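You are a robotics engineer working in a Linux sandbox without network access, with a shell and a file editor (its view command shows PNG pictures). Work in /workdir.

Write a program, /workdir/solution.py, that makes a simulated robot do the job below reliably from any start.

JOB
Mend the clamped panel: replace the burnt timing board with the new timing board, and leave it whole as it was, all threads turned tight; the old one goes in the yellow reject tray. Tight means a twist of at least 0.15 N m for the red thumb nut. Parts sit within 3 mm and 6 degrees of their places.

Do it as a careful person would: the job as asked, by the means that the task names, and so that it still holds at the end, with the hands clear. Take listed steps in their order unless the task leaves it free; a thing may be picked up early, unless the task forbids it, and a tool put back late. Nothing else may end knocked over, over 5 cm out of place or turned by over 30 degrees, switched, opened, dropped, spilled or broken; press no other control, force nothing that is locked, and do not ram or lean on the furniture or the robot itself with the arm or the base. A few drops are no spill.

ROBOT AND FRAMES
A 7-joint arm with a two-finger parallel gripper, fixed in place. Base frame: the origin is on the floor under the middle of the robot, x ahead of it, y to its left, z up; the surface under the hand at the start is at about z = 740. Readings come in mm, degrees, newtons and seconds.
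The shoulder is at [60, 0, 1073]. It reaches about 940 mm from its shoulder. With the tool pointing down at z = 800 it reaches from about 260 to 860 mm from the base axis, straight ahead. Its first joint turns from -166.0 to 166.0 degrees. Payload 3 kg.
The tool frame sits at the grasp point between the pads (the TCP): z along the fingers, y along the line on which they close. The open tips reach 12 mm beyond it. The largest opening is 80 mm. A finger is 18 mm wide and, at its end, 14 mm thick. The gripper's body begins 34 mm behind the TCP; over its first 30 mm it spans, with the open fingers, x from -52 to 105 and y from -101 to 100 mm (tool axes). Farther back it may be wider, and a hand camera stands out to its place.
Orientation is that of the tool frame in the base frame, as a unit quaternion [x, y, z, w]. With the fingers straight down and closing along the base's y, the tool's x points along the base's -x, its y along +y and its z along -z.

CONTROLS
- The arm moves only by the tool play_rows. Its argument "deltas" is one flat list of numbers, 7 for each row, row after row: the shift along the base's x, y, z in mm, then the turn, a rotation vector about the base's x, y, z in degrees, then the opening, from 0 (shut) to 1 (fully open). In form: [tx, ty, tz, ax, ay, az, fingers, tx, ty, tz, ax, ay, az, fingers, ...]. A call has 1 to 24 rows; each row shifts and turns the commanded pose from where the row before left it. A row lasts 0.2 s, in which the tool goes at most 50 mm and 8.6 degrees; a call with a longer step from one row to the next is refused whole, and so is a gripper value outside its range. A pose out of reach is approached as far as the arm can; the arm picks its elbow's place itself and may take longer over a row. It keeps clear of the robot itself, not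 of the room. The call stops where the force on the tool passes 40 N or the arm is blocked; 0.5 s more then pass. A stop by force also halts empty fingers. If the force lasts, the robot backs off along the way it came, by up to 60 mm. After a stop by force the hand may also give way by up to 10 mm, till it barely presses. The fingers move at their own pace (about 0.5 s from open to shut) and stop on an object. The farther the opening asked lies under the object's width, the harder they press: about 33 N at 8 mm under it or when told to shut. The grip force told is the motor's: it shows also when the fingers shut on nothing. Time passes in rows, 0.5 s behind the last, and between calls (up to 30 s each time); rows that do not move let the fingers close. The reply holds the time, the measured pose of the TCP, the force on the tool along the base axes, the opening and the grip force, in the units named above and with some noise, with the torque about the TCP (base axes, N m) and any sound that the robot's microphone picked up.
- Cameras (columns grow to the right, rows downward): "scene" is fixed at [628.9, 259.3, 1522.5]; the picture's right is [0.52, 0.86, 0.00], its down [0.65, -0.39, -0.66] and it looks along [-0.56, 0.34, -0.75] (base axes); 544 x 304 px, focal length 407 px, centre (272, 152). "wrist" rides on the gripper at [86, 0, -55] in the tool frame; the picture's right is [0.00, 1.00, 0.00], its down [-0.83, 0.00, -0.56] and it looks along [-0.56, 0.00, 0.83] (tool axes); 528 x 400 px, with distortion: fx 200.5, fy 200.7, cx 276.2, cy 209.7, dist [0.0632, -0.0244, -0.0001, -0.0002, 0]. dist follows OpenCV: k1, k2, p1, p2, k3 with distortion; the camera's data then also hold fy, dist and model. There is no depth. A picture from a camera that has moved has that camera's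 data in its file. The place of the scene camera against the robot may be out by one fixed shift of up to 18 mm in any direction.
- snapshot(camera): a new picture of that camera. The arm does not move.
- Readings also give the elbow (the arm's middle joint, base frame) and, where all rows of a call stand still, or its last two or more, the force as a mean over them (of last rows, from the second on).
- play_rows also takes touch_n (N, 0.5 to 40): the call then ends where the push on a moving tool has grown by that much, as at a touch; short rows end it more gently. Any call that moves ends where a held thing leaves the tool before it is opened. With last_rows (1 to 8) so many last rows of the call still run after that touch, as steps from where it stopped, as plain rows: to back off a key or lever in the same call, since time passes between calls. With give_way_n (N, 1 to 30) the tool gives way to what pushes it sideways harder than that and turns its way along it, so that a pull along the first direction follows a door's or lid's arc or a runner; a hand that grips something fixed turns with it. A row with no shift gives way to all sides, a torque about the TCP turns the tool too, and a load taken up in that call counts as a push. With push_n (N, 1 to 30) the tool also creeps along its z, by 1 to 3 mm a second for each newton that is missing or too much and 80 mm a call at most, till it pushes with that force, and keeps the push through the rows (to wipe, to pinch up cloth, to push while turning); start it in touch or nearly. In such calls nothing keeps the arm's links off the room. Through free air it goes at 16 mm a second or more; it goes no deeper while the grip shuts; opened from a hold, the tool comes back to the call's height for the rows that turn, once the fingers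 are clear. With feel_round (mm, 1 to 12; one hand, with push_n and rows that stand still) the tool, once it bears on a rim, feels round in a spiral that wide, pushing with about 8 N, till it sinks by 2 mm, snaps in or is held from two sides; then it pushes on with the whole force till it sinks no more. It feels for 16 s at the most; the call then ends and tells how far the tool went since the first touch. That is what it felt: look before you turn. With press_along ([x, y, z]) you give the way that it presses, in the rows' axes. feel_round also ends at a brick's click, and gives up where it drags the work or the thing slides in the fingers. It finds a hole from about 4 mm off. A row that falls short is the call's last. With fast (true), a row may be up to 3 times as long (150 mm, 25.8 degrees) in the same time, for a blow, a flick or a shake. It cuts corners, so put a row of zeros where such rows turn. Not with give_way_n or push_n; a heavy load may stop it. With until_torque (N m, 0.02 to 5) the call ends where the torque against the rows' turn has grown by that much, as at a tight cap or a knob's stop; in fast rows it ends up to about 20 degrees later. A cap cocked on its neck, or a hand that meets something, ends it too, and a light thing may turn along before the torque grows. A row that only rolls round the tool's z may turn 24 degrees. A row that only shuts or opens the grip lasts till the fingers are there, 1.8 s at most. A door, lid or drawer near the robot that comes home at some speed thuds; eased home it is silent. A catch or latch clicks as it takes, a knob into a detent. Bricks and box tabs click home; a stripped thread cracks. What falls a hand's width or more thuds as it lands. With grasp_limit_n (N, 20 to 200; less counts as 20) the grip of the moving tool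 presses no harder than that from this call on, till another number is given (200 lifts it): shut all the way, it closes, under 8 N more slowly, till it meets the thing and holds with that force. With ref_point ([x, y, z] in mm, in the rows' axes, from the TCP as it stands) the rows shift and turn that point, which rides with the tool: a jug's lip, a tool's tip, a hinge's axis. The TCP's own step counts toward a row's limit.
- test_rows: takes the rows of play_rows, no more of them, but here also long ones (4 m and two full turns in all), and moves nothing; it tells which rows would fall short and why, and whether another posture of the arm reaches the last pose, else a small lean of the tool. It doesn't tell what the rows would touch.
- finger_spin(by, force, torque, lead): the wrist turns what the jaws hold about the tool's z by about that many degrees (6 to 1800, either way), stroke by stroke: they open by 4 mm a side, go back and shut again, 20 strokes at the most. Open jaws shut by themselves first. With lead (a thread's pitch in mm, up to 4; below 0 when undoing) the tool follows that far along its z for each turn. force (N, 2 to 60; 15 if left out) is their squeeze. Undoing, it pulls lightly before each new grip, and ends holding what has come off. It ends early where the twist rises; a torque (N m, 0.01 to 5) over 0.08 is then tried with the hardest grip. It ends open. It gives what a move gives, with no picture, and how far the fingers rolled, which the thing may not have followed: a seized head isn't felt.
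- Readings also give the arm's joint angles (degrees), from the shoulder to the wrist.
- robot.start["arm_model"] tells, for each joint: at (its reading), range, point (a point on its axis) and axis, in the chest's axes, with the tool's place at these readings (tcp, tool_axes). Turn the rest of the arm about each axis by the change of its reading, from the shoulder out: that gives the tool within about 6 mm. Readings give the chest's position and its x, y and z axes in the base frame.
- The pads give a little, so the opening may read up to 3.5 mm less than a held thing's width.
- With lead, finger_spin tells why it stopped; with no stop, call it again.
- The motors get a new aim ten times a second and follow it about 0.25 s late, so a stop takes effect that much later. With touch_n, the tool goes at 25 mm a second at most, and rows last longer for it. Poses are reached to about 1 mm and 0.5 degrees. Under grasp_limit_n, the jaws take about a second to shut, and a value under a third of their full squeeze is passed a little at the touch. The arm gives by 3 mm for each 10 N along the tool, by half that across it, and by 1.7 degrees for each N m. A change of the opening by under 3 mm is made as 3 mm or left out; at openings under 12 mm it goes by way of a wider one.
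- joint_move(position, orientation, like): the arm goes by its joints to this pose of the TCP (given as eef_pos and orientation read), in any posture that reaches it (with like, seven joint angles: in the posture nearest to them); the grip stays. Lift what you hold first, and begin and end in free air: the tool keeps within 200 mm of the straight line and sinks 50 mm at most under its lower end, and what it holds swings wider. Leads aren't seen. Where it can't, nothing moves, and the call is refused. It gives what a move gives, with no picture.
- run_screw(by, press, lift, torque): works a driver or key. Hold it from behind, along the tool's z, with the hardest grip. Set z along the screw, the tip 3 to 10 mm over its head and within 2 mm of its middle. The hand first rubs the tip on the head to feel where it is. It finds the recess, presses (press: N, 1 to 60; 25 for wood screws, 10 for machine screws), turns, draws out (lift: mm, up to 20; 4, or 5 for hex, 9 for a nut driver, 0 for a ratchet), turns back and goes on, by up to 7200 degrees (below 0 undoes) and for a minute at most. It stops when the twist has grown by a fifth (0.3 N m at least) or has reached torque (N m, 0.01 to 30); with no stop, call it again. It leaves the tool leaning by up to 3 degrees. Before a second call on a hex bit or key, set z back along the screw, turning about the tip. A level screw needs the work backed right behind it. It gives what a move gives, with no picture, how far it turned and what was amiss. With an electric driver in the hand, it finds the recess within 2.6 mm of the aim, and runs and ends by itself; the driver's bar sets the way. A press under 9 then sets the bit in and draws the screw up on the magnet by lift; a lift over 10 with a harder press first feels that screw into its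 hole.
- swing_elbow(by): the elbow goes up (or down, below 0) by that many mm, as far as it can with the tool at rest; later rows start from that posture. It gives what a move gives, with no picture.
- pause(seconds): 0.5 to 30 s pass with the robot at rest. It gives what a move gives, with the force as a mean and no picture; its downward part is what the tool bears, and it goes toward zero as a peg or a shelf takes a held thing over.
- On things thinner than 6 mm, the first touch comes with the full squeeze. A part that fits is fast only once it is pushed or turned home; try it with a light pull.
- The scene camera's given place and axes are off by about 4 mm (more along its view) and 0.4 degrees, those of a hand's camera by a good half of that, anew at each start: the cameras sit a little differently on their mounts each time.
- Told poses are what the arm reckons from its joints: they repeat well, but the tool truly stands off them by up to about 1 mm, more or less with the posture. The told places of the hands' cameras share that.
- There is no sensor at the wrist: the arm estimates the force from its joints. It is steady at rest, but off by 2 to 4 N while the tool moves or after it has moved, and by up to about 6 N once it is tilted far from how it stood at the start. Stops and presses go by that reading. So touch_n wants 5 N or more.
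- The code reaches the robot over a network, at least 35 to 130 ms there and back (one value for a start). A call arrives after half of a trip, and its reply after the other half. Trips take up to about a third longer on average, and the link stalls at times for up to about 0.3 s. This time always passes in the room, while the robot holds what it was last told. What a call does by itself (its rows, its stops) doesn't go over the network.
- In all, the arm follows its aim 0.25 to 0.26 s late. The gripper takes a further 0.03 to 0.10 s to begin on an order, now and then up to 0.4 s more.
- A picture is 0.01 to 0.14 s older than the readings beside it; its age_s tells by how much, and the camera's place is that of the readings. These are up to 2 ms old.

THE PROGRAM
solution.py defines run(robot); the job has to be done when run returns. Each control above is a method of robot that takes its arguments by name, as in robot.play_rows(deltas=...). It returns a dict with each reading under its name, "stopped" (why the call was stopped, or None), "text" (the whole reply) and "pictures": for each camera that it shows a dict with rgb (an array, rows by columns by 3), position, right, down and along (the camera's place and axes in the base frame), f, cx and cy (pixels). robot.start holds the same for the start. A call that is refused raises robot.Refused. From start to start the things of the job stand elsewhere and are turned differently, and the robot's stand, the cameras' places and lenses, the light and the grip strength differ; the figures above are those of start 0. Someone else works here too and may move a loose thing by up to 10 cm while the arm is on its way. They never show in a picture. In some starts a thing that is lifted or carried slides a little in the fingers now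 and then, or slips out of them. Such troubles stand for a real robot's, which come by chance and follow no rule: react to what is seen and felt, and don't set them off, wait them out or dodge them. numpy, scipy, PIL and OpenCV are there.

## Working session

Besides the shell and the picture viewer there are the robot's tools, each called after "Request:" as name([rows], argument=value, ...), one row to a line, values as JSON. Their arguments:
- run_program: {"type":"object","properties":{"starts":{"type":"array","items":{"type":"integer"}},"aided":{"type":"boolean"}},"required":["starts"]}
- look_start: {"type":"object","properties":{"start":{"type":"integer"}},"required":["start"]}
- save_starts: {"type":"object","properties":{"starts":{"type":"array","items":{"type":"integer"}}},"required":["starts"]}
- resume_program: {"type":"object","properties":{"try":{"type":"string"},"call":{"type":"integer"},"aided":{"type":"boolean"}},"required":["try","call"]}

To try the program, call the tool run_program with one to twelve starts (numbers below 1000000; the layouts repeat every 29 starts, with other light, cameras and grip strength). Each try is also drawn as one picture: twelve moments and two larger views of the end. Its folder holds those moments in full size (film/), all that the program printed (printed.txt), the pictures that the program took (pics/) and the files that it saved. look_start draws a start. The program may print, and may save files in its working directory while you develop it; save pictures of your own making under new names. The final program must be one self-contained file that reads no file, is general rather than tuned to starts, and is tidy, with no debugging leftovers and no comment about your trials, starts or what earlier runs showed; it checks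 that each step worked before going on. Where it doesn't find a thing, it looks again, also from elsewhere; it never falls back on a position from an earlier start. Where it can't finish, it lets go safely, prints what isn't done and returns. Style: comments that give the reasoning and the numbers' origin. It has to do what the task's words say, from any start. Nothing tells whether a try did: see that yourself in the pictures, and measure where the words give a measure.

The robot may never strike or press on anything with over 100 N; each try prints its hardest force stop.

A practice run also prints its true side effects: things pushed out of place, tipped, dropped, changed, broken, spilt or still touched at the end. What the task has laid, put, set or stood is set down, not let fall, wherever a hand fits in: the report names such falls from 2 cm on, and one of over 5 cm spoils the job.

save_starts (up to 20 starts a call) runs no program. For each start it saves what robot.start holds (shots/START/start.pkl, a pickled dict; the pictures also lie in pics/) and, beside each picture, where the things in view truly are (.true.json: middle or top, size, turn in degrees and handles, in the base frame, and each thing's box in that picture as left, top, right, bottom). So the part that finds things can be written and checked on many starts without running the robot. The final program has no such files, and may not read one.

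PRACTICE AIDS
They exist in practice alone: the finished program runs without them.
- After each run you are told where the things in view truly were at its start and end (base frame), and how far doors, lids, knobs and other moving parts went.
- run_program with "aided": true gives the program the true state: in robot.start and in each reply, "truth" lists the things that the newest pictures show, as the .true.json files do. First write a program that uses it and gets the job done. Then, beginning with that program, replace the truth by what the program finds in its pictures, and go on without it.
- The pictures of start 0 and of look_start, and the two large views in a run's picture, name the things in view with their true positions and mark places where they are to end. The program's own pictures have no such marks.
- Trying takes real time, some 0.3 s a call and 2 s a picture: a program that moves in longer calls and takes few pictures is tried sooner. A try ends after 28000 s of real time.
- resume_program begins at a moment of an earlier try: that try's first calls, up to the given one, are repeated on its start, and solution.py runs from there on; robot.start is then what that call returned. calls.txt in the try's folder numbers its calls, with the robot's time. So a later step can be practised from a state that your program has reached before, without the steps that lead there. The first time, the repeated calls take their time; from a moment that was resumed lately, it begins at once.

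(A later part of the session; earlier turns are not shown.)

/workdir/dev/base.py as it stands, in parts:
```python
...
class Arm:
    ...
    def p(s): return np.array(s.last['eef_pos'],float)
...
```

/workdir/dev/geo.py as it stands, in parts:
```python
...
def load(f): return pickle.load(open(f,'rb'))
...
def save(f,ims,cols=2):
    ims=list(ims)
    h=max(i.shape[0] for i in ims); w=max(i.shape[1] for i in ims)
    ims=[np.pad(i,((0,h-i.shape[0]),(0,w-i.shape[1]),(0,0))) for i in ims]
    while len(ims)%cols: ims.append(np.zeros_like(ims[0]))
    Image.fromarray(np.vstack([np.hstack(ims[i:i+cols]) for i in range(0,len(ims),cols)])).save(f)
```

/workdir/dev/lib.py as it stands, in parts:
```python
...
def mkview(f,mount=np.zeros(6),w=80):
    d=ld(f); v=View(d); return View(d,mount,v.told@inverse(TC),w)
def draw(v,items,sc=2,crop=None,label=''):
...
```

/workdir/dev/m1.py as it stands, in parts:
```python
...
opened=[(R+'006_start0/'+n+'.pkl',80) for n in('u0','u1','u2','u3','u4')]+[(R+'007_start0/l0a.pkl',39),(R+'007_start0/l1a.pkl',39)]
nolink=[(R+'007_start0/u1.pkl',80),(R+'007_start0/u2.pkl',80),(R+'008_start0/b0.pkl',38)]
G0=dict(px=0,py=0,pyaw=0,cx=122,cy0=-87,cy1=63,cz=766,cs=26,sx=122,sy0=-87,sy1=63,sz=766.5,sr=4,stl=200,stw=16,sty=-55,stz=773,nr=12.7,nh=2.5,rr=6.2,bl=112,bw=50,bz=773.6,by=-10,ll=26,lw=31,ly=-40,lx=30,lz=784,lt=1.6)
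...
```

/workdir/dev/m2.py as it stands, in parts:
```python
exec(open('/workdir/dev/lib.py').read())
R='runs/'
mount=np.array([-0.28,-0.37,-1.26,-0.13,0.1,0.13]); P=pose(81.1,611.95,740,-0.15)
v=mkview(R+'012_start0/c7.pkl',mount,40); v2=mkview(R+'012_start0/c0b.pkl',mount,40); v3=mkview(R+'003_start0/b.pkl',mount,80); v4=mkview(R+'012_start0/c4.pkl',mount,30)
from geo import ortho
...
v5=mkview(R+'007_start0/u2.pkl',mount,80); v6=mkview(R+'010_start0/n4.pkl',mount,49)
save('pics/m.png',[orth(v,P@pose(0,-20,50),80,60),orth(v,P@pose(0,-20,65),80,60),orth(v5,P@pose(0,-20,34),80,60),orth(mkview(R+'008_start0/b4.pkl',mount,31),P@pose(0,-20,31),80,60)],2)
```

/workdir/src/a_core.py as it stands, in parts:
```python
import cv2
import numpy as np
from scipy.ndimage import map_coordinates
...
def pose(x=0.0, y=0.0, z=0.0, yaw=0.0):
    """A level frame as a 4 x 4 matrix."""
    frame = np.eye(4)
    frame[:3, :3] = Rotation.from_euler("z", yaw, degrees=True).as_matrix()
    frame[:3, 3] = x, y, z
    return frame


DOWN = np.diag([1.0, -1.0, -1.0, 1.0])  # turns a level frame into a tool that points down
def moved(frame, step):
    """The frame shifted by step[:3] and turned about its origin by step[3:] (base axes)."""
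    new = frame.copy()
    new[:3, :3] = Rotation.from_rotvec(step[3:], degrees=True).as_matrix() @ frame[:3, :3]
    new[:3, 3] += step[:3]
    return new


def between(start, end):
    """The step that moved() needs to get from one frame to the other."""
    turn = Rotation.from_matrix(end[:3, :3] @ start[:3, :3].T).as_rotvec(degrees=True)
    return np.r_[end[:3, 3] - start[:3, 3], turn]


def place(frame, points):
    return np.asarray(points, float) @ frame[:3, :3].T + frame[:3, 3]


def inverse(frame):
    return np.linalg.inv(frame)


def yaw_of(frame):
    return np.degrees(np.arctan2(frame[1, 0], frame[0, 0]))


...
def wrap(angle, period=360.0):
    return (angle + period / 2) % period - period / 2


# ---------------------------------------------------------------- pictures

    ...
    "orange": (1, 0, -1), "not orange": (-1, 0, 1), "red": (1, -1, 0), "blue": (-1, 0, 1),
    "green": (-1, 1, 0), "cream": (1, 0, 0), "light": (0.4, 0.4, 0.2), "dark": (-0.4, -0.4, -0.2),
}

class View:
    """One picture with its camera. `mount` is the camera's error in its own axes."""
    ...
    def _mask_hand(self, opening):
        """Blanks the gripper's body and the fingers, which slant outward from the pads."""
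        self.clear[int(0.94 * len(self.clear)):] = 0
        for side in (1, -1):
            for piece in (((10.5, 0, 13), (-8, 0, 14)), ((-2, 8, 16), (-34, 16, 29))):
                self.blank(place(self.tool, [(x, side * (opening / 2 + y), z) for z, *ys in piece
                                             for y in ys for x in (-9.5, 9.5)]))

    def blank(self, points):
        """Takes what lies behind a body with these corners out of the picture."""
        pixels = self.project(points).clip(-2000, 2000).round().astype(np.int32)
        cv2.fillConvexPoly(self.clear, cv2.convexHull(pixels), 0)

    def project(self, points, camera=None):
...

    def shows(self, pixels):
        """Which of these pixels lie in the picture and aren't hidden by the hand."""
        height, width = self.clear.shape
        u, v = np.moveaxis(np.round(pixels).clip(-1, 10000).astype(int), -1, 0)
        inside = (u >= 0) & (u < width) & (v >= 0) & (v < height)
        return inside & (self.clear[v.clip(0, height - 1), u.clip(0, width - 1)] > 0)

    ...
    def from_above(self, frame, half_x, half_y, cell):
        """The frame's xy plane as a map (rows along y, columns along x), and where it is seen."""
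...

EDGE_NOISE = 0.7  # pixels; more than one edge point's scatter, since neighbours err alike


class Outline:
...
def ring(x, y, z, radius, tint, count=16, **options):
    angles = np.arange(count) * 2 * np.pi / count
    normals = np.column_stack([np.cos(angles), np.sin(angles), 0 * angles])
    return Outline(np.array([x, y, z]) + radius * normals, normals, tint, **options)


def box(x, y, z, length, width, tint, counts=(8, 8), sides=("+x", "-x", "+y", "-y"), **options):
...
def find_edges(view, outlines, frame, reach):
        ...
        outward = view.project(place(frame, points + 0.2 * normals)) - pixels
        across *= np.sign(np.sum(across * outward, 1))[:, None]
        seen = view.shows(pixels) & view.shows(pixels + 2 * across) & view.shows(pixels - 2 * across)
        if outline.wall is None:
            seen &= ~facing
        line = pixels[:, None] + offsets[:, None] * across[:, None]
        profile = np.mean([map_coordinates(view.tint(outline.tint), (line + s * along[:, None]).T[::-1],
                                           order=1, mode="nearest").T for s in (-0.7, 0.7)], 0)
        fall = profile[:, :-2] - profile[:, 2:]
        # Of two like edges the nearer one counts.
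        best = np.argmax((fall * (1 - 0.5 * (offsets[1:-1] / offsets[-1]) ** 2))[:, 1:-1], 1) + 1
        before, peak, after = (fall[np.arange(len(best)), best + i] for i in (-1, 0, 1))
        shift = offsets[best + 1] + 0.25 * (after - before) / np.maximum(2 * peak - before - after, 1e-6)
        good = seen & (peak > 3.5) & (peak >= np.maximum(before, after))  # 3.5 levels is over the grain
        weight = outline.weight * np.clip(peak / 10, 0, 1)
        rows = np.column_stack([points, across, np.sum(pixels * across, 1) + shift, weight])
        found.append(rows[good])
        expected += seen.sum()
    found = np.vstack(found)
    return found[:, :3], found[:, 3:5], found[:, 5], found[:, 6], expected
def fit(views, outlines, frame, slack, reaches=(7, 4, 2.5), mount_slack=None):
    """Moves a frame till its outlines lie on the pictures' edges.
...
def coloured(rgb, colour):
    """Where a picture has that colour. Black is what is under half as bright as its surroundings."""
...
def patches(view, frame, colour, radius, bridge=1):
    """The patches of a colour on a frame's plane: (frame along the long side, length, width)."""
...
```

View /workdir/pics/m.png

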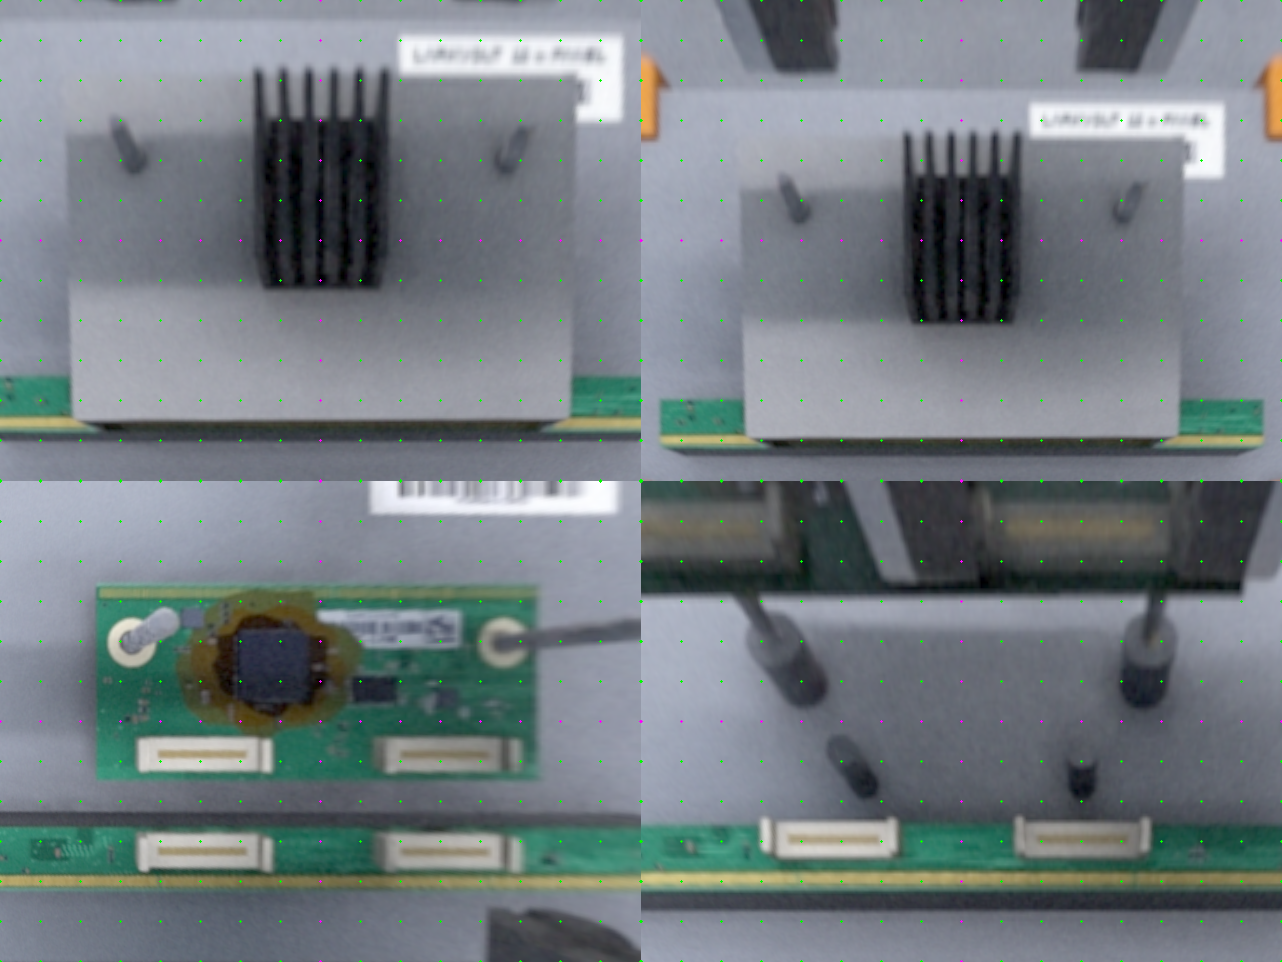

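```bash
cd /workdir; python - <<'E'
s=open('src/a_core.py').read()
s=s.replace('''    "green": (-1, 1, 0), "cream": (1, 0, 0), "light": (0.4, 0.4, 0.2), "dark": (-0.4, -0.4, -0.2),
''','''    "green": (-1, 1, 0), "cream": (1, 0, 0), "dark": (-0.4, -0.4, -0.2), "grey": (0.4, 0.4, 0.2),
''')
s=s.replace('''        fall = profile[:, :-2] - profile[:, 2:]
''','''        fall = profile[:, :-2] - profile[:, 2:]
        if outline.tint == "grey":  # bare metal is lighter or darker than its ground, by the light
            fall = abs(fall)
''')
open('src/a_core.py','w').write(s)
E
cat > src/b_parts.py <<'E'


# ---------------------------------------------------------------- the panel and its parts
# Sizes are in mm and were measured on the parts. The panel's frame lies on the bench under the
# middle between the two studs, with x along them and y toward the back. A part's frame lies at
# its foot. A block is (x, y, length, width, top): the room that something takes up.

SIDES = (1, -1)
STUD_X, STUD_TIP = 47.0, 61.0
CLAMPS = [(124.0 * side, y) for side in SIDES for y in (-86.0, 66.0)]
CLAMP_TOP, STRIP_TOP, PANEL_TOP = 22.6, 32.5, 20.0

PANEL_OUTLINES = (
    [box(x, y, CLAMP_TOP, 27.3, 27.3, "orange", (5, 5), wall=None) for x, y in CLAMPS]
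    + [ring(x, y, CLAMP_TOP + 1.2, 4.0, "not orange", 12) for x, y in CLAMPS]
    + [box(84 * side, -54.8, STRIP_TOP, 32.4, 16, "green", (5, 2), ("+y", "+x" if side > 0 else "-x"))
       for side in SIDES])
PANEL_BLOCKS = ([(0, -10, 268, 172, PANEL_TOP), (0, -55, 200, 16, STRIP_TOP)]
                + [(x, y, 28, 28, 24) for x, y in CLAMPS]
                + [block for side in SIDES for block in (
                    (30 * side, -52, 32, 9, 36.5),        # the strip's sockets
                    (30 * side, -27, 6, 6, 31),           # posts under the board
                    (STUD_X * side, 0, 12, 12, 31),
                    (STUD_X * side, 0, 5, 5, STUD_TIP))])


class Grasp:
    """Where the tool takes a part (part's frame), how far it opens, and the width it then reads."""

    def __init__(self, x, y, z, yaw, opening, width):
        self.tool, self.opening, self.width = pose(x, y, z, yaw) @ DOWN, opening, width


class Part:
    """A loose thing: how it looks, how it is taken, and where it was last seen.

    `patch` is its colour, the middle of that patch, and the patch's length, width and direction.
    `period` is the turn after which it is the same again (0: it is round).
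    """

    def __init__(self, name, outlines, patch, blocks, grasps=(), period=360):
        self.name, self.outlines, self.patch = name, outlines, patch
        self.blocks, self.grasps, self.period = blocks, grasps, period
        self.top = max(block[4] for block in blocks)
        self.frame = None
        self.home = None

    def points(self):
        """A net of points over its underside, in its own frame."""
        x, y, length, width, _ = self.blocks[0]
        return net((x - length / 2, x + length / 2), (y - width / 2, y + width / 2), (0, 0), 8)

    def corners(self):
        return [(x + i * length / 2, y + j * width / 2, z) for x, y, length, width, top in self.blocks
                for i in SIDES for j in SIDES for z in (0, top)]


def net(xs, ys, zs, spacing):
    """Points through a box, at most `spacing` apart."""
    axes = [np.linspace(low, high, int(np.ceil(abs(high - low) / spacing)) + 1) for low, high in (xs, ys, zs)]
    return np.stack(np.meshgrid(*axes), -1).reshape(-1, 3)


# The fingertips reach 12 mm under the tool's point, so each grasp leaves them 0.5 to 3.5 mm
# over what the part stands on, or beside the board's rest.

def thumb_nut(name):
    outlines = [ring(0, 0, 14, 12.0, "red", 32, wall=13), ring(0, 0, 14, 2.3, "dark", 8)]
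    return Part(name, outlines, ("red", (0, 0, 10), 29, 25, 0), [(0, 0, 24, 24, 14)],
                [Grasp(0, 0, 14, 0, 34, 24.3)], period=0)


def cable_link(name):
    return Part(name, [box(0, 0, 8.6, 26.0, 30.8, "orange", (10, 10), wall=0.8)],
                ("orange", (0, 0, 8.6), 31, 26, 90), [(0, 0, 26, 31, 8.6)],
                [Grasp(0, 0, 15.5, 0, 39, 30.1)], period=180)


def shield_cover():
    """It is taken by its black heat sink, whose finned back gives no clean edge."""
    outlines = ([box(0, -12, 32, 30, 40, "dark", (6, 6), ("+x", "-x", "-y"), wall=15),
                 box(0, -22, 17, 127.5, 85.5, "grey", (10, 7), weight=0.5)]
                + [ring(STUD_X * side, 0, 17, 2.8, "dark", 10) for side in SIDES])
    return Part("shield cover", outlines, ("black", (0, -12, 24), 46, 32, 90),
                [(0, -22, 128, 86, 17), (0, -12, 30, 40, 32)], [Grasp(0, -12, 31, -90, 42, 29.7)])


def timing_board(name, colour):
    """It is taken across its edges where it lies high, and by a socket's ends where it lies flat."""
    outlines = ([box(0, -10, 1.6, 112, 50, colour, (14, 8))]
                + [ring(STUD_X * side, 0, 1.6, 6.1, "cream", 16) for side in SIDES]
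                + [box(30 * side, -28, 3.2, 27, 8.6, "cream", (5, 1), ("+y", "-y"), wall=1.6) for side in SIDES])
    blocks = [(0, -10, 112, 50, 1.6)] + [(30 * side, -28, 31, 9, 5) for side in SIDES]
    grasps = [Grasp(0, -10, 8.5, 0, 62, 48.8)] + [Grasp(30 * side, -28, 14.1, -90, 38, 30.8) for side in SIDES]
    return Part(name, outlines, (colour, (0, -10, 1.6), 112, 50, 0), blocks, grasps)


def reject_tray():
    walls = ([(55 * side, 0, 5, 160, 22) for side in SIDES] + [(0, 77.5 * side, 115, 5, 22) for side in SIDES])
    return Part("reject tray", [box(0, 0, 22, 115, 160, "orange", (12, 16), wall=None)],
                ("yellow", (0, 0, 16), 160, 115, 90), [(0, 0, 115, 160, 4)] + walls, period=180)
E
cat > dev/t1.py <<'E'
exec(open('/workdir/dev/lib.py').read())
R='runs/'
mount=np.array([-0.28,-0.37,-1.26,-0.13,0.1,0.13]); P=pose(81.1,611.95,739.6,-0.15); O=np.array([1.1,-1.05,-.4])
cov=shield_cover(); nut=thumb_nut('n'); lk=cable_link('l'); nb=timing_board('n','blue'); ob=timing_board('o','green'); tray=reject_tray()
def T(x,y,z,yaw=0,off=(0,0)): return pose(*(np.array([x,y,z])+O),yaw)@pose(*off)
cases=[('012_start0/c0b',40,cov,T(-10,429,740,0,(0,22))),('012_start0/c4',30,cov,T(80,612,803)),('003_start0/b',80,cov,T(80,613,773)),
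('006_start0/n2b',44,nut,T(100,400,740)),('012_start0/k1',24,nut,T(127,613,804)),('007_start0/l0f',39,lk,T(160,400,740)),('007_start0/l0c',30,lk,T(50,573,775)),
('010_start0/n0',62,nb,T(318,466,758,-12,(0,10))),('010_start0/n5',49,nb,T(80,612.5,803.5)),('007_start0/u1',80,ob,T(80,613,771.4)),('008_start0/b6',40,tray,T(320,633,740)),('008_start0/b4',31,ob,T(80,613,809))]
ims=[]
for f,w,part,F in cases:
    v=mkview(R+f+'.pkl',mount,w)
    G,q,_=fit([v],part.outlines,F,[3,3,2,3,3,4])
    print(f,part.name,between(F,G),round(q,2))
    col,mid,L,W,d=part.patch
    print('    ',[(np.round(p[:2,3]-place(F,mid)[:2],1).tolist(),round(l),round(ww),round(yaw_of(p))) for p,l,ww in patches(v,pose(*place(F,mid)),col,130,5) if l>L*.6 and l<L*1.6])
    u=v.project(place(G,part.corners())); c=(u.min(0)+u.max(0))/2; h=max(40,(u.max(0)-u.min(0)).max()/2+10)
    x0=max(0,c[0]-h); y0=max(0,c[1]-h)
    ims.append(draw(v,[(part.outlines,G)],round(190/h,1),(x0,y0,x0+2*h,y0+2*h),f[-4:])[:380,:380])
save('pics/m.png',ims,4)
E
python dev/t1.py
```

```text
012_start0/c0b shield cover [-0.63  1.06  0.45  2.77  0.09 -0.04] 0.87
     [([97.5, 116.5], 65, 19, 180), ([10.5, 116.0], 39, 18, 180), ([0.5, 2.5], 43, 31, 90)]
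012_start0/c4 shield cover [ 0.04  2.4   1.09  2.33  0.26 -0.12] 0.81
     [([35.8, 109.4], 45, 16, 143), ([17.8, 85.6], 59, 13, 145), ([-124.8, 76.3], 35, 16, 110), ([102.5, 47.7], 51, 5, 2), ([91.0, 22.6], 62, 5, 2), ([0.5, 7.0], 64, 47, 90), ([80.0, -29.5], 59, 10, 90), ([2.0, -61.0], 60, 12, 180)]
003_start0/b shield cover [-0.    0.41 -0.26 -0.11 -0.02 -0.14] 0.6
     [([-39.3, 0.6], 29, 26, 24), ([-0.5, 1.5], 49, 39, 90)]
006_start0/n2b n [-0.84 -0.72  2.93  3.6   0.49  0.01] 0.85
     [([0.5, 56.0], 28, 25, 90), ([0.5, 1.0], 26, 25, 90)]
012_start0/k1 n [-3.93 -2.71 -1.27  1.5  -2.09 -0.02] 0.91
     [([-0.2, -0.2], 40, 23, 45), ([18.9, -72.1], 25, 11, 76)]
007_start0/l0f l [-1.08  0.54  0.56 -0.15  0.02 -0.24] 0.95
     [([53.0, 123.0], 42, 14, 180), ([-0.5, 1.5], 31, 27, 90)]
007_start0/l0c l [-1.07  0.01  0.46  0.12 -3.2  -0.14] 0.95
     [([-1.0, 1.5], 28, 27, 180), ([59.5, 0.5], 31, 29, 90), ([-90.0, -32.5], 19, 16, 90), ([91.5, -34.0], 25, 20, 180)]
010_start0/n0 n [-0.28  0.77 -0.31  1.05 -0.28  0.18] 0.94
     [([0.9, 0.1], 111, 45, 168)]
010_start0/n5 n [ 0.26  0.18 -0.68 -0.84 -0.03  0.06] 0.82
     [([1.5, -0.5], 111, 45, 180)]
007_start0/u1 o [-0.09 -0.01 -0.31  0.04  0.1  -0.07] 0.62
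     [([21.0, -1.5], 70, 47, 180)]
008_start0/b6 reject tray [-0.77  0.46 -0.47 -0.04  0.15 -0.18] 0.94
     [([9.8, 4.0], 104, 48, 91), ([-1.0, -0.0], 166, 124, 90)]
008_start0/b4 o [-0.01  1.04  0.84  0.73  0.31  0.49] 0.74
     []
```

View /workdir/pics/m.png

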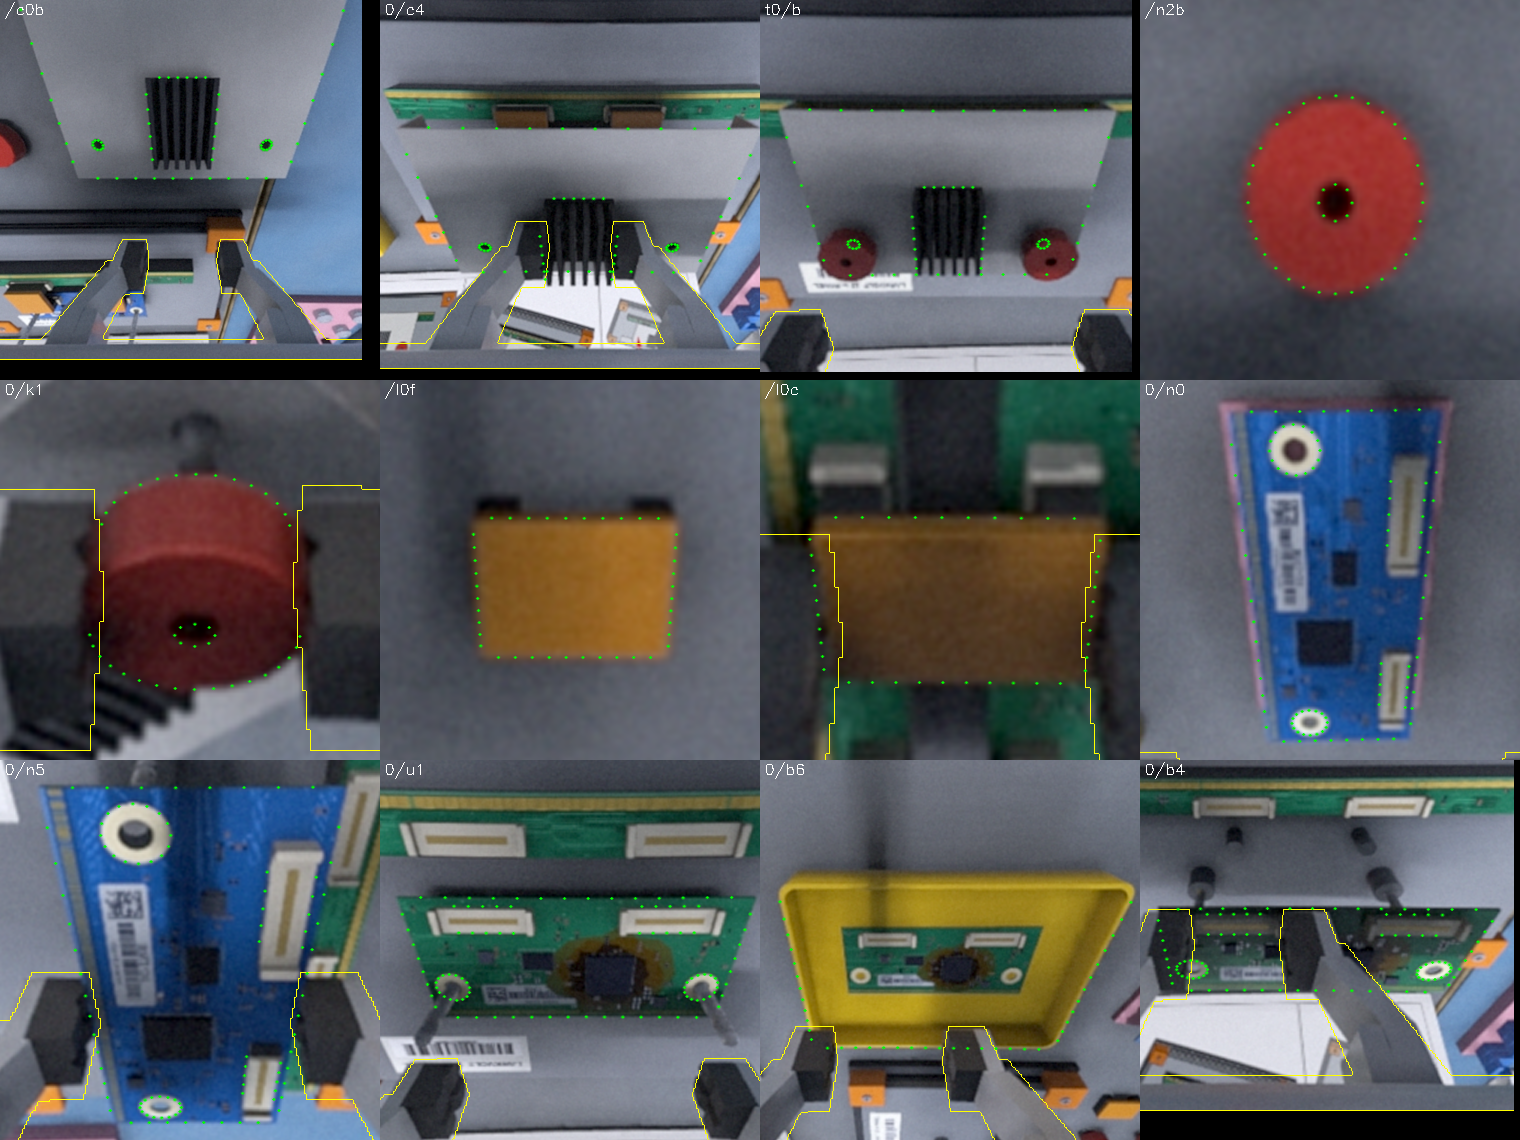

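```bash
cd /workdir; grep -n "nut" runs/012_start0/printed.txt | head -8; grep -n -i "grip\|down" runs/012_start0/printed.txt | cut -c1-170| head; cat > dev/t2.py <<'E'
exec(open('/workdir/dev/lib.py').read())
R='runs/'
mount=np.array([-0.28,-0.37,-1.26,-0.13,0.1,0.13]); O=np.array([1.1,-1.05,-.4])
def T(x,y,z,yaw=0,off=(0,0)): return pose(*(np.array([x,y,z])+O),yaw)@pose(*off)
vs=[mkview(R+f+'.pkl',mount,w) for f,w in [('006_start0/n2b',44),('006_start0/c4',44),('007_start0/l0f',39),('007_start0/l1f',39),('006_start0/u3',80),('006_start0/u4',80),('007_start0/l0c',30),('007_start0/l0d',30)]]
for y in(400,455):
  for r in(12,12.5,13):
    for wall in(12,14):
        o=[ring(0,0,14,r,'red',32,wall=wall),ring(0,0,14,2.3,'dark',8)]
        G,q,_=fit(vs,o,T(100,y,740),[3,3,2,1,1,1]); print(y,r,wall,between(T(100,y,740),G),round(q,2))
v=mkview(R+'012_start0/k1.pkl',mount,24); print(v.tool[:3,3],yaw_of(v.tool))
for r in(12,12.5,13):
    for wall in(12,13,14):
        o=[ring(0,0,14,r,'red',32,wall=wall),ring(0,0,14,2.3,'dark',8)]
        G,q,_=fit([v],o,T(127,613,804),[3,3,.3,1,1,1]); print(r,wall,(inverse(v.tool)@G)[:3,3],round(q,2))
E
python dev/t2.py
```

```text
9:     red thumb nut [100.0, 399.0, 747.0] -113.0 0 [26.0, 26.0, 14.0] [740.0, 754.0]
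10:     red thumb nut [127.0, 614.0, 813.0] 23.0 2 [26.0, 26.0, 14.0] [805.0, 820.0]
12:     red thumb nut [100.0, 399.0, 747.0] -113.0 0 [26.0, 26.0, 14.0] [740.0, 754.0]
13:     red thumb nut [127.0, 613.0, 802.0] 23.0 0 [26.0, 26.0, 14.0] [795.0, 809.0]
15:     red thumb nut [100.0, 399.0, 747.0] -113.0 0 [26.0, 26.0, 14.0] [740.0, 754.0]
16:     red thumb nut [127.0, 613.0, 802.0] -68.0 0 [26.0, 26.0, 14.0] [795.0, 809.0]
21:     red thumb nut [100.0, 399.0, 747.0] -113.0 0 [26.0, 26.0, 14.0] [740.0, 754.0]
22:     red thumb nut [127.0, 613.0, 801.0] -68.0 0 [26.0, 26.0, 14.0] [794.0, 808.0]
1:grip t 574.9 p [-9.7, 437.5, 770.0] dp [ 0.3 -0.5  0. ] dR [0.  0.2 0.1] F [-0.4, 0.3, -0.5] T [0.03, 0.2, 0.08] w 29.7 33.1 J3 17.3  []
5:down t 584.5 p [80.5, 599.7, 802.9] dp [0. 0. 0.] dR [0. 0. 0.] F [0.5, -1.5, 1.2] T [0.11, 0.11, 0.18] w 29.7 32.7 J3 20.0 STOP stopped in row 19: the force on the too
8:grip t 594.0 p [99.7, 454.5, 753.7] dp [-0.3 -0.5 -0.3] dR [0. 0. 0.] F [0.5, -1.3, -0.2] T [0.07, 0.14, -0.11] w 23.4 32.7 J3 13.9  []
11:down t 604.0 p [127.3, 612.2, 808.3] dp [0. 0. 0.] dR [0. 0. 0.] F [1.1, -0.3, 0.5] T [0.11, 0.15, 0.11] w 23.6 33.1 J3 41.2 STOP stopped in row 7: the force on the to
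54:grip_width: 23.6
400 12 12 [-0.66 -1.04  0.6   1.46  1.11  0.05] 0.6
400 12 14 [-0.44 -1.36  0.23 -0.17 -0.09  0.  ] 0.52
400 12.5 12 [-0.56 -1.14  0.08  0.56 -0.04  0.  ] 0.61
400 12.5 14 [-0.54 -1.2   0.02  0.31 -0.21  0.  ] 0.6
400 13 12 [-0.7  -1.19 -0.3   0.33  0.34 -0.97] 0.52
400 13 14 [-0.75 -1.23 -0.36  0.35  0.4  -0.18] 0.51
455 12 12 [-0.69  0.02  0.48  0.82  0.42  0.01] 0.65
455 12 14 [-0.66  0.04  0.38  0.25 -0.01  0.  ] 0.56
455 12.5 12 [-0.73 -0.14 -0.04 -0.09  0.25 -0.02] 0.59
455 12.5 14 [-0.76 -0.15 -0.07 -0.23  0.23 -0.  ] 0.59
455 13 12 [-0.78 -0.28 -0.58 -0.16  0.2  -0.31] 0.54
455 13 14 [-0.83 -0.3  -0.61 -0.28  0.38 -0.07] 0.52
[127.58 612.21 818.29] 45.29410566772287
12 12 [-2.5  -0.34 14.81] 0.76
12 13 [-3.38 -0.33 15.08] 0.82
12 14 [-1.8  -0.23 14.63] 0.48
12.5 12 [-2.64 -0.09 14.98] 0.67
12.5 13 [-1.81 -0.21 14.77] 0.48
12.5 14 [-1.37 -0.25 14.67] 0.55
13 12 [-2.2   0.16 14.9 ] 0.37
13 13 [-0.99 -0.29 14.71] 0.48
13 14 [-1.04 -0.64 14.7 ] 0.5
```

```bash
cd /workdir; python - <<'E'
s=open('src/a_core.py').read()
s=s.replace("((10.5, 0, 13), (-8, 0, 14))","((10.5, 2, 13), (-8, 2, 14))")
open('src/a_core.py','w').write(s)
s=open('src/b_parts.py').read()
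s=s.replace('ring(0, 0, 14, 12.0, "red", 32, wall=13)','ring(0, 0, 14, 12.5, "red", 32, wall=13)')
open('src/b_parts.py','w').write(s)
E
cat > src/c_arm.py <<'E'


# ---------------------------------------------------------------- the arm

class GiveUp(Exception):
    """A step can't be finished."""


class Mishap(Exception):
    """A part has got away or isn't where it was seen: the step starts again."""


FINGER_TIP = 12.0  # mm beyond the tool's point
TOUCH = 7.0        # N; the force reading wanders by up to 4 N in a move
STILL = np.zeros(6)


def hand_points(opening):
    """A net over the hand's underside (tool frame): pads, slanting fingers and body."""
    pad = net((-9, 9), (0, 14), (FINGER_TIP, FINGER_TIP), 3)
    slant = [(x, y, z) for x in (-9, 0, 9) for y, z in ((16, -4), (20, -12), (24, -20), (29, -30))]
    finger = np.vstack([pad, slant]) + [0, opening / 2, 0]
    return np.vstack([finger, finger * [1, -1, 1], net((-52, 105), (-101, 101), (-34, -34), 9)])


class Arm:
    """Moves the tool, and keeps track of the pose that it was last told (`aim`)."""

    def __init__(self, robot):
        self.robot = robot
        self.roll_range = robot.start["arm_model"]["range"][6]
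        self.held_width = None
        self._read(robot.start)
        self.aim, self.opening = self.tool, self.width

    def _read(self, reply):
        self.reply = reply
        self.tool = pose(*reply["eef_pos"])
        self.tool[:3, :3] = Rotation.from_quat(reply["orientation"]).as_matrix()
        self.width, self.force = reply["grip_width"], np.array(reply["ft_force"], float)

    def heard(self, sound):
        return any(line.startswith("heard") and sound in line for line in self.reply["text"].split("\n"))

    def play(self, steps, openings=None, **options):
        """Plays one call's rows and tells whether it was stopped."""
        # The robot rounds each row to a tenth; rounding the running sum keeps that from adding up.
        steps = np.diff(np.round(np.cumsum([STILL] + list(steps), 0), 1), axis=0)
        openings = [self.opening] * len(steps) if openings is None else openings
        rows = np.column_stack([steps, np.clip(np.array(openings) / 80, 0, 1)])
        self._read(self.robot.play_rows(deltas=rows.ravel().tolist(), **options))
        self.opening = openings[-1]
        for step in steps:
            self.aim = moved(self.aim, step)
        if self.reply["stopped"]:
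            self.aim = self.tool
        if self.held_width is not None and self.width < 0.5 * self.held_width:
            raise Mishap("it slipped out of the fingers")
        return bool(self.reply["stopped"])

    def follow(self, frames, pace=45.0, **options):
        """Goes through the frames, resting at each None; tells whether it was stopped."""
        steps, last = [], self.aim
        for frame in frames:
            if frame is None:
                steps += [STILL] if steps else []
                continue
            step = between(last, frame)
            if abs(step).max() > 0.05:
                count = int(np.ceil(max(np.linalg.norm(step[:3]) / pace, np.linalg.norm(step[3:]) / 8.3)))
                steps, last = steps + [step / count] * count, frame
        return any(self.play(steps[i:i + 24], **options) for i in range(0, len(steps), 24))

    def settle(self, target):
        """Trims the pose in free air. Poses come in steps of 1 mm and 0.5 degrees, so an error of
        half a step is left alone, and only part of a larger one is taken out at a time."""
        for _ in range(4):
            error = between(self.tool, target)
            error = np.where(abs(error) > [0.55] * 3 + [0.32] * 3, 0.65 * error, 0)
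            if not error.any() or abs(error).max() > 8:
                break
            self.play([error])
        self.aim = target

    def shift(self, z, pace=20.0, **options):
        return self.follow([moved(self.aim, [0, 0, z, 0, 0, 0])], pace, **options)

    def lower(self, height, pace=3.0):
        """Goes straight down till it touches, at most to that height. Gives the height reached.

        The force reading can end a move in free air, so a touch has to come twice at one height.
        """
        for _ in range(4):
            before = self.tool[2, 3]
            if not self.shift(height - self.aim[2, 3], pace, touch_n=TOUCH):
                break
            if before - self.tool[2, 3] < 1.0 or self.tool[2, 3] < height + 6.5:
                break
        return self.tool[2, 3]

    def fingers(self, opening):
        self.held_width = None
        self.play([STILL], [opening])

    def turn_to(self, target):
        """The turn about the vertical to that pose that leaves the last joint nearest the middle of
        its range, and the room then left to that joint. The joint also takes up the arm's swing."""
        swing = wrap(np.degrees(np.arctan2(target[1, 3], target[0, 3])
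                                - np.arctan2(self.aim[1, 3], self.aim[0, 3])))
        turn = wrap(yaw_of(target) - yaw_of(self.aim))
        off_middle = self.reply["joint angles"][6] + swing - turn - np.mean(self.roll_range)
        return turn + off_middle - wrap(off_middle), np.ptp(self.roll_range) / 2 - abs(wrap(off_middle))

    def way_to(self, target, spacing):
        """Frames along the straight line to a pose."""
        turn, _ = self.turn_to(target)
        step = between(moved(self.aim, [0, 0, 0, 0, 0, turn]), target)
        count = int(np.ceil(max(np.linalg.norm(step[:2]) / spacing, abs(turn) / 8, 1)))
        return [moved(moved(self.aim, [0, 0, 0, 0, 0, turn * share]), step * share)
                for share in np.linspace(0, 1, count + 1)]
E
cat > src/d_cell.py <<'E'


# ---------------------------------------------------------------- seeing and handling

BENCH_Z = 740.0     # as told; the panel's survey measures it
CARRY_HEIGHT = 38.0  # over the bench: clears the parked cover (32 mm), and a slip falls little
ON_STUDS = (0.5, 0.5, 0.3, 0.05, 0.05, 0.15)  # how much the panel seems to move with the arm's posture


def guess_panel(view):
    """The best match of a picture's coloured spots with the clamps, nuts and strip: (score, frame)."""
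    def spots(colour, height):
        mask = (coloured(view.rgb, colour) & (view.clear > 0)).astype(np.uint8)
        _, _, stats, centres = cv2.connectedComponentsWithStats(mask)
        order = [i for i in np.argsort(-stats[:, cv2.CC_STAT_AREA]) if i and stats[i, cv2.CC_STAT_AREA] > 4]
        return view.on_level(centres[order[:25]], BENCH_Z + height) @ [1, 1j, 0]

    # Places are complex numbers here, so that a turn and a scale make one factor.
    orange, red, green = spots("orange", 18), spots("red", 58), spots("green", 32)
    clamps = np.array(CLAMPS) @ [1, 1j]
    marks = [(clamps, orange), (STUD_X * np.array(SIDES), red), (84 * np.array(SIDES) - 55j, green)]
    best = (0.0, None)
    for first, second in itertools.permutations(orange, 2):
        for one, other in itertools.combinations(clamps, 2):
            factor = (second - first) / (other - one)
            if not 0.88 < abs(factor) < 1.12:
                continue
            origin = first - factor * one
            score = sum(np.sum(np.clip(1.3 - abs((origin + factor * model)[:, None] - seen).min(1) / 25, 0, 1))
                        for model, seen in marks if len(seen))
            if score > best[0]:
                best = (score, pose(origin.real, origin.imag, BENCH_Z, np.angle(factor, deg=True)))
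    return best


class Cell:
    """The robot with what it knows of the bench: the panel's frame and the loose parts."""

    def __init__(self, robot, parts):
        self.robot, self.arm, self.parts = robot, Arm(robot), parts
        self.mount = np.zeros(6)
        self.panel = None
        self.held = None      # the part in the fingers,
        self.grasp = None     # how it was taken,
        self.in_hand = None   # and its frame in the tool's

    def look(self):
        picture = self.robot.snapshot(camera="wrist")["pictures"]["wrist"]
        return View(picture, self.mount, self.arm.tool, self.arm.width)

    def over(self, x, y, z, yaw):
        """The tool pointing down at a place in the panel's frame; the camera is on the side `yaw`."""
        return self.panel @ pose(x, y, z, yaw) @ DOWN

    # ------------------------------------------------------------ room

    def ground(self, points, margin, without=None):
        """The height of the highest known thing within `margin` of each point."""
        heights = np.full(len(points), self.panel[2, 3])
        things = [(self.panel, PANEL_BLOCKS)] + [(part.frame, part.blocks) for part in self.parts
                                                 if part.frame is not None and part not in (self.held, without)]
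        for frame, blocks in things:
            local = place(inverse(pose(*frame[:3, 3], yaw_of(frame))), points)
            for x, y, length, width, top in blocks:
                near = (abs(local[:, 0] - x) < length / 2 + margin) & (abs(local[:, 1] - y) < width / 2 + margin)
                top = max(place(frame, [(x + i * length / 2, y + j * width / 2, z) for i in SIDES
                                        for j in SIDES for z in (0, top)])[:, 2])
                heights[near] = np.maximum(heights[near], top)
        return heights

    def clearance(self, tool, opening, margin=1.5, without=None):
        """How far the hand in that pose is over everything else."""
        points = place(tool, hand_points(opening))
        return np.min(points[:, 2] - self.ground(points, margin, without))

    def raised(self, tool):
        """That pose, lifted as far as is needed for the hand and its load to move about there."""
        points = hand_points(self.arm.width)
        if self.held:
            points = np.vstack([points, place(self.in_hand, self.held.points())])
        points = place(tool, points)
        floor = np.maximum(self.ground(points, 14) + 6, self.panel[2, 3] + CARRY_HEIGHT)
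        return moved(tool, [0, 0, max(0, np.max(floor - points[:, 2])), 0, 0, 0])

    def travel(self, target, opening=None):
        """Goes up, across as low as is clear, and down to the target."""
        arm = self.arm
        if opening is not None:
            arm.opening = opening
        pace = 25.0 if self.held else 42.0
        for _ in range(3):
            way = arm.way_to(target, 0.8 * pace)
            heights = np.array([self.raised(frame)[2, 3] for frame in way])
            # Each step is as high as its neighbours need, which covers the stretch between them.
            heights = np.max([heights, np.r_[heights[1:], 0], np.r_[0, heights[:-1]]], 0) if len(way) > 2 \
                else np.full(2, heights.max())
            for frame, height in zip(way, heights):
                frame[2, 3] = height
            first = [way[0], None] if heights[0] > arm.aim[2, 3] + 1 else []
            last = [None, target] if heights[-1] > target[2, 3] + 1 else []
            if not arm.follow(first + way[1:] + last, pace):
                return
            arm.shift(25)
        raise GiveUp("the arm can't get there: " + str(arm.reply["stopped"]))

    def look_from(self, tool):
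        self.travel(self.raised(tool))
        return self.look()

    # ------------------------------------------------------------ the panel

    def search_views(self):
        """Pictures of the room: those of the start, then from the hand, turned and swung round."""
        arm = self.arm
        yield View(self.robot.start["pictures"]["scene"])
        yield View(self.robot.start["pictures"]["wrist"], self.mount, arm.tool, arm.width)
        x, y, z = arm.tool[:3, 3]
        for swing in (0, 40, -40):
            for turn in (0, 60, -60):
                outward = np.degrees(np.arctan2(y, x)) + 180 + turn
                tool = pose(yaw=swing) @ pose(x, y, max(z, BENCH_Z + 320), outward) @ DOWN
                arm.follow(arm.way_to(tool, 40))
                yield self.look()

    def find_panel(self, outlines):
        """Finds the panel by its colours and makes sure of it from close by."""
        for view in self.search_views():
            score, self.panel = guess_panel(view)
            if score < 4.2:  # of 8 marks; two of them match by construction
                continue
            # Across at the present height, since nothing is known of the bench yet.
            height = max(self.arm.aim[2, 3] - BENCH_Z, 260)
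            self.arm.follow(self.arm.way_to(self.over(0, -110, height, -90), 40))
            score, self.panel = guess_panel(self.look())
            if score < 5.5:
                continue
            view = self.look_from(self.over(0, -60, 180, -90))
            score, self.panel = guess_panel(view)
            if score >= 5.5:
                self.panel, share, _ = fit([view], outlines, self.panel, (8, 8, 8, 0.3, 0.3, 3), (10, 7, 4, 3))
                if share > 0.4:
                    return view
            self.arm.shift(height - 180, 45)
        raise GiveUp("the panel wasn't found")

    def survey(self, outlines, first_view):
        """Fits the panel and the hand camera's mount together. Views from half a turn round tell
        the one from the other, except in height: a touch on the heat sink settles that."""
        views = [first_view] + [self.look_from(self.over(*spot)) for spot in (
            (-15, -25, 115, -135), (0, -10, 105, -90), (10, -20, 115, -45), (20, -15, 110, 0), (15, 0, 120, 45))]
        self.panel, share, self.mount = fit(views, outlines, self.panel, (5, 5, 5, 0.1, 0.1, 1),
                                            (8, 8, 6, 4, 3, 2.5), (2, 2, 2, 0.3, 0.3, 0.3))
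        if share < 0.45:
            raise GiveUp("the panel doesn't look as it should")
        expected = self.over(0, -12, 65 + FINGER_TIP, -90)
        self.travel(moved(expected, [0, 0, 12, 0, 0, 0]), opening=0)
        error = self.arm.lower(expected[2, 3] - 10, 1.5) - expected[2, 3]
        if abs(error) > 7:
            raise GiveUp("the cover isn't where it was seen")
        self.panel[2, 3] += error
        self.mount[:3] += views[-1].told[2, :3] * error
        self.arm.shift(15)

    # ------------------------------------------------------------ loose parts

    def candidates(self, view, part, radius):
        """Frames at which a patch of the part's colour and size lies round its last known place."""
        colour, middle, length, width, direction = part.patch
        level = pose(*place(part.frame, middle))
        others = [place(other.frame, other.patch[1]) for other in self.parts
                  if other is not part and other.frame is not None and other.patch[0] == colour]
        if colour == "orange":
            others += [place(self.panel, (x, y, CLAMP_TOP)) for x, y in CLAMPS]
        for patch, long_side, short_side in patches(view, level, colour, radius, 1 + int(width / 6)):
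            if not (0.6 < long_side / length < 1.7 and 0.6 < short_side / width < 1.7):
                continue
            if any(np.linalg.norm(other[:2] - patch[:2, 3]) < 14 for other in others):
                continue
            for turn in (0, 90, 180, 270)[:part.period // 90 or 1]:
                if turn % 180 == 0 or length < 1.5 * width:
                    yield patch @ pose(yaw=turn - direction) @ pose(*-np.array(middle))

    def recognise(self, view, part, radius):
        """Finds a part in one picture, at its last known place or within `radius` of it."""
        frame, share, _ = fit([view], part.outlines, part.frame, (4, 4, 1.5, 2, 2, 5))
        if share > GOOD_FIT and np.linalg.norm(between(part.frame, frame)[:3]) < 6:
            return frame
        best, least = None, GOOD_FIT
        for guess in self.candidates(view, part, radius):
            frame, share, _ = fit([view], part.outlines, guess, (6, 6, 6, 4, 4, 10), (9, 6, 4, 2.5))
            if share > least:
                best, least = frame, share
        return best

    def grasps_of(self, part):
        """The ways to take a part as it lies, the best first: (grasp, tool's pose)."""
        turns = np.arange(0, 360, part.period or 15)
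        level = pose(*part.frame[:3, 3], yaw_of(part.frame) if part.period else yaw_of(self.panel))
        ways = []
        for order, grasp in enumerate(part.grasps):
            for turn in turns:
                tool = level @ pose(yaw=turn) @ grasp.tool
                tool[:3, 3] = place(part.frame, place(pose(yaw=turn), grasp.tool[:3, 3]))
                room = self.clearance(tool, grasp.opening, without=part)
                off = abs(wrap(yaw_of(tool) - yaw_of(self.panel) - part.side))
                cost = 200 * order + off + 1000 * max(0, -room - 0.5) + 20 * max(0, 15 - self.arm.turn_to(tool)[1])
                ways.append((cost, grasp, tool))
        return [way[1:] for way in sorted(ways, key=lambda way: way[0])]

    def vantage(self, part, height):
        """A pose from which the camera looks nearly straight down on a part, past the fingers."""
        yaw = yaw_of(self.grasps_of(part)[0][1]) if part.grasps else yaw_of(self.panel)
        return pose(*place(part.frame, part.patch[1]), yaw) @ pose(-42, 0, height) @ DOWN

    def locate(self, part):
        """Finds a part anew from close by; where it isn't there, from higher up and from the sides."""
        close = 30 + 0.45 * part.patch[2]
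        for height, x, y, radius in ((0, 0, 0, 120), (170, 0, 0, 220), (170, -60, 110, 260),
                                     (170, -60, -110, 260), (230, 90, 0, 320)):
            if height:
                tool = self.vantage(part, height) @ pose(x, y)
                frame = self.recognise(self.look_from(tool), part, radius)
                if frame is None:
                    continue
                part.frame = frame
            for _ in range(3):
                view = self.look_from(self.vantage(part, close))
                frame = self.recognise(view, part, 120)
                if frame is None:
                    break
                shift, part.frame = between(part.frame, frame), frame
                if np.linalg.norm(shift[:2]) < 15 and (not part.period or abs(shift[5]) < 20):
                    return view
        raise GiveUp(f"the {part.name} wasn't found")

    def pick(self, part):
        """Takes a part up from where it lies now."""
        arm = self.arm
        first = self.locate(part)
        grasp, tool = self.grasps_of(part)[0]
        # A second picture from just over it gives its height and tilt, and shows it is still there.
        self.travel(self.raised(moved(tool, [0, 0, part.top + 16 - grasp.tool[2, 3], 0, 0, 0])), grasp.opening)
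        second = self.look()
        if fit([second], part.outlines, part.frame, (1.5, 1.5, 1.5, 1, 1, 2), (4, 2.5))[1] < GOOD_FIT - 0.15:
            raise Mishap("it has moved")
        part.frame = fit([first, second], part.outlines, part.frame, (2, 2, 1, 2, 2, 2), (4, 2.5))[0]
        grasp, tool = self.grasps_of(part)[0]
        near = moved(tool, [0, 0, part.top + 16 - grasp.tool[2, 3], 0, 0, 0])
        if np.linalg.norm(between(arm.aim, near)[3:]) > 10:
            self.travel(near, grasp.opening)
        arm.follow([near], 15, touch_n=TOUCH + 2)
        arm.settle(near)
        if grasp.by_touch:
            arm.lower(tool[2, 3] - 4, 1.5)
            arm.shift(0.4)
        elif arm.lower(tool[2, 3]) > tool[2, 3] + 2:
            raise Mishap("the fingers came down on something")
        self.close_on(part, grasp)

    def close_on(self, part, grasp):
        """Shuts the fingers, and notes how the part sits in them."""
        arm = self.arm
        in_hand = inverse(arm.tool) @ part.frame
        arm.fingers(0)
        if abs(arm.width - grasp.width) > 2.6:
            arm.fingers(grasp.opening)
            raise Mishap(f"the fingers shut at {arm.width:.0f} mm")
        arm.held_width = grasp.width
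        self.held, self.grasp, self.in_hand = part, grasp, in_hand
        seen, share, _ = fit([self.look()], part.outlines, arm.tool @ in_hand, (1.5, 1.5, 0.5, 1, 1, 2))
        self.first_sight = inverse(arm.tool) @ seen
        # The pads have centred and squared it. Along the camera's line of sight a small part's
        # place is vague, so there the view from above counts, and the picture only shows changes.
        if part.patch[2] < 40:
            self.in_hand = self.first_sight.copy()
            self.in_hand[[0, 2], 3] = in_hand[[0, 2], 3]
        else:
            self.in_hand = self.first_sight
        self.as_taken = self.in_hand

    def check_hold(self):
        """Looks how the held part sits now. Gives the picture and how far it has slid (mm)."""
        arm, part = self.arm, self.held
        view = self.look()
        last = self.first_sight @ inverse(self.as_taken) @ self.in_hand
        seen, share, _ = fit([view], part.outlines, arm.tool @ last, (1.5, 1.5, 0.5, 1, 1, 2) if part.patch[2] < 40 else (3, 3, 3, 4, 4, 4))
        if share < GOOD_FIT - 0.15:
            return view, np.inf
        self.in_hand = self.as_taken @ inverse(self.first_sight) @ inverse(arm.tool) @ seen
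        return view, np.linalg.norm(place(self.in_hand, part.corners()) - place(self.as_taken, part.corners()), axis=1).max()

    def tool_for(self, frame):
        """The tool's pose that brings the held part to a frame; a round part leaves the turn free."""
        if self.held.period:
            turns = [pose(yaw=turn) for turn in range(0, 360, self.held.period)]
            tools = [frame @ turn @ inverse(self.in_hand) for turn in turns]
            return min(tools, key=lambda tool: abs(wrap(yaw_of(tool) - yaw_of(frame @ self.grasp.tool))))
        return frame @ DOWN @ pose(*-self.in_hand[:3, 3])

    def let_go(self, opening=None):
        """Opens, and rises straight up from the part."""
        arm, part = self.arm, self.held
        part.frame = arm.tool @ self.in_hand
        arm.fingers(opening or self.grasp.opening)
        self.held = None
        arm.shift(part.top + 22 - self.grasp.tool[2, 3] + 10)

    def set_down(self, frame):
        """Lays the held part at a level frame; false where something else is in the way."""
        arm = self.arm
        tool = self.tool_for(frame)
        self.travel(self.raised(tool))
        if arm.lower(tool[2, 3] - 6, 4) > tool[2, 3] + 8:
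            arm.shift(15)
            return False
        self.let_go()
        return True

    def free_spots(self, part, grasp):
        """Frames on the bare bench before the panel with room for a part and the fingers."""
        cell, half_x, half_y, middle = 2.0, 330, 90, -190
        view = self.look_from(self.over(0, -125, 190, -90))
        rgb, seen = view.from_above(self.panel @ pose(0, middle), half_x, half_y, cell)
        rgb = cv2.GaussianBlur(rgb, (0, 0), 0.8)
        x, y = np.meshgrid(np.arange(-half_x, half_x + 1, cell), np.arange(-half_y, half_y + 1, cell) + middle)
        points = place(self.panel, np.stack([x, y, 0 * x], -1).reshape(-1, 3))
        known = (self.ground(points, 3) > self.panel[2, 3]).reshape(x.shape)
        # Bare bench has the colour of the strip just before the panel, in light or shade, and
        # hangs together with it; the bench's edge and all things on it differ.
        strip = seen & ~known & (abs(x) < 120) & (y > -150) & (y < -112)
        value = rgb.sum(-1)
        shares = rgb / (value[..., None] + 1)
        bare = (seen & ~known & (abs(shares - np.median(shares[strip], 0)).max(-1) < 0.025)
                & (value > 0.3 * np.median(value[strip])))
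        bare = cv2.morphologyEx(bare.astype(np.uint8), cv2.MORPH_OPEN, np.ones((3, 3), np.uint8))
        labels = cv2.connectedComponents(bare, connectivity=4)[1]
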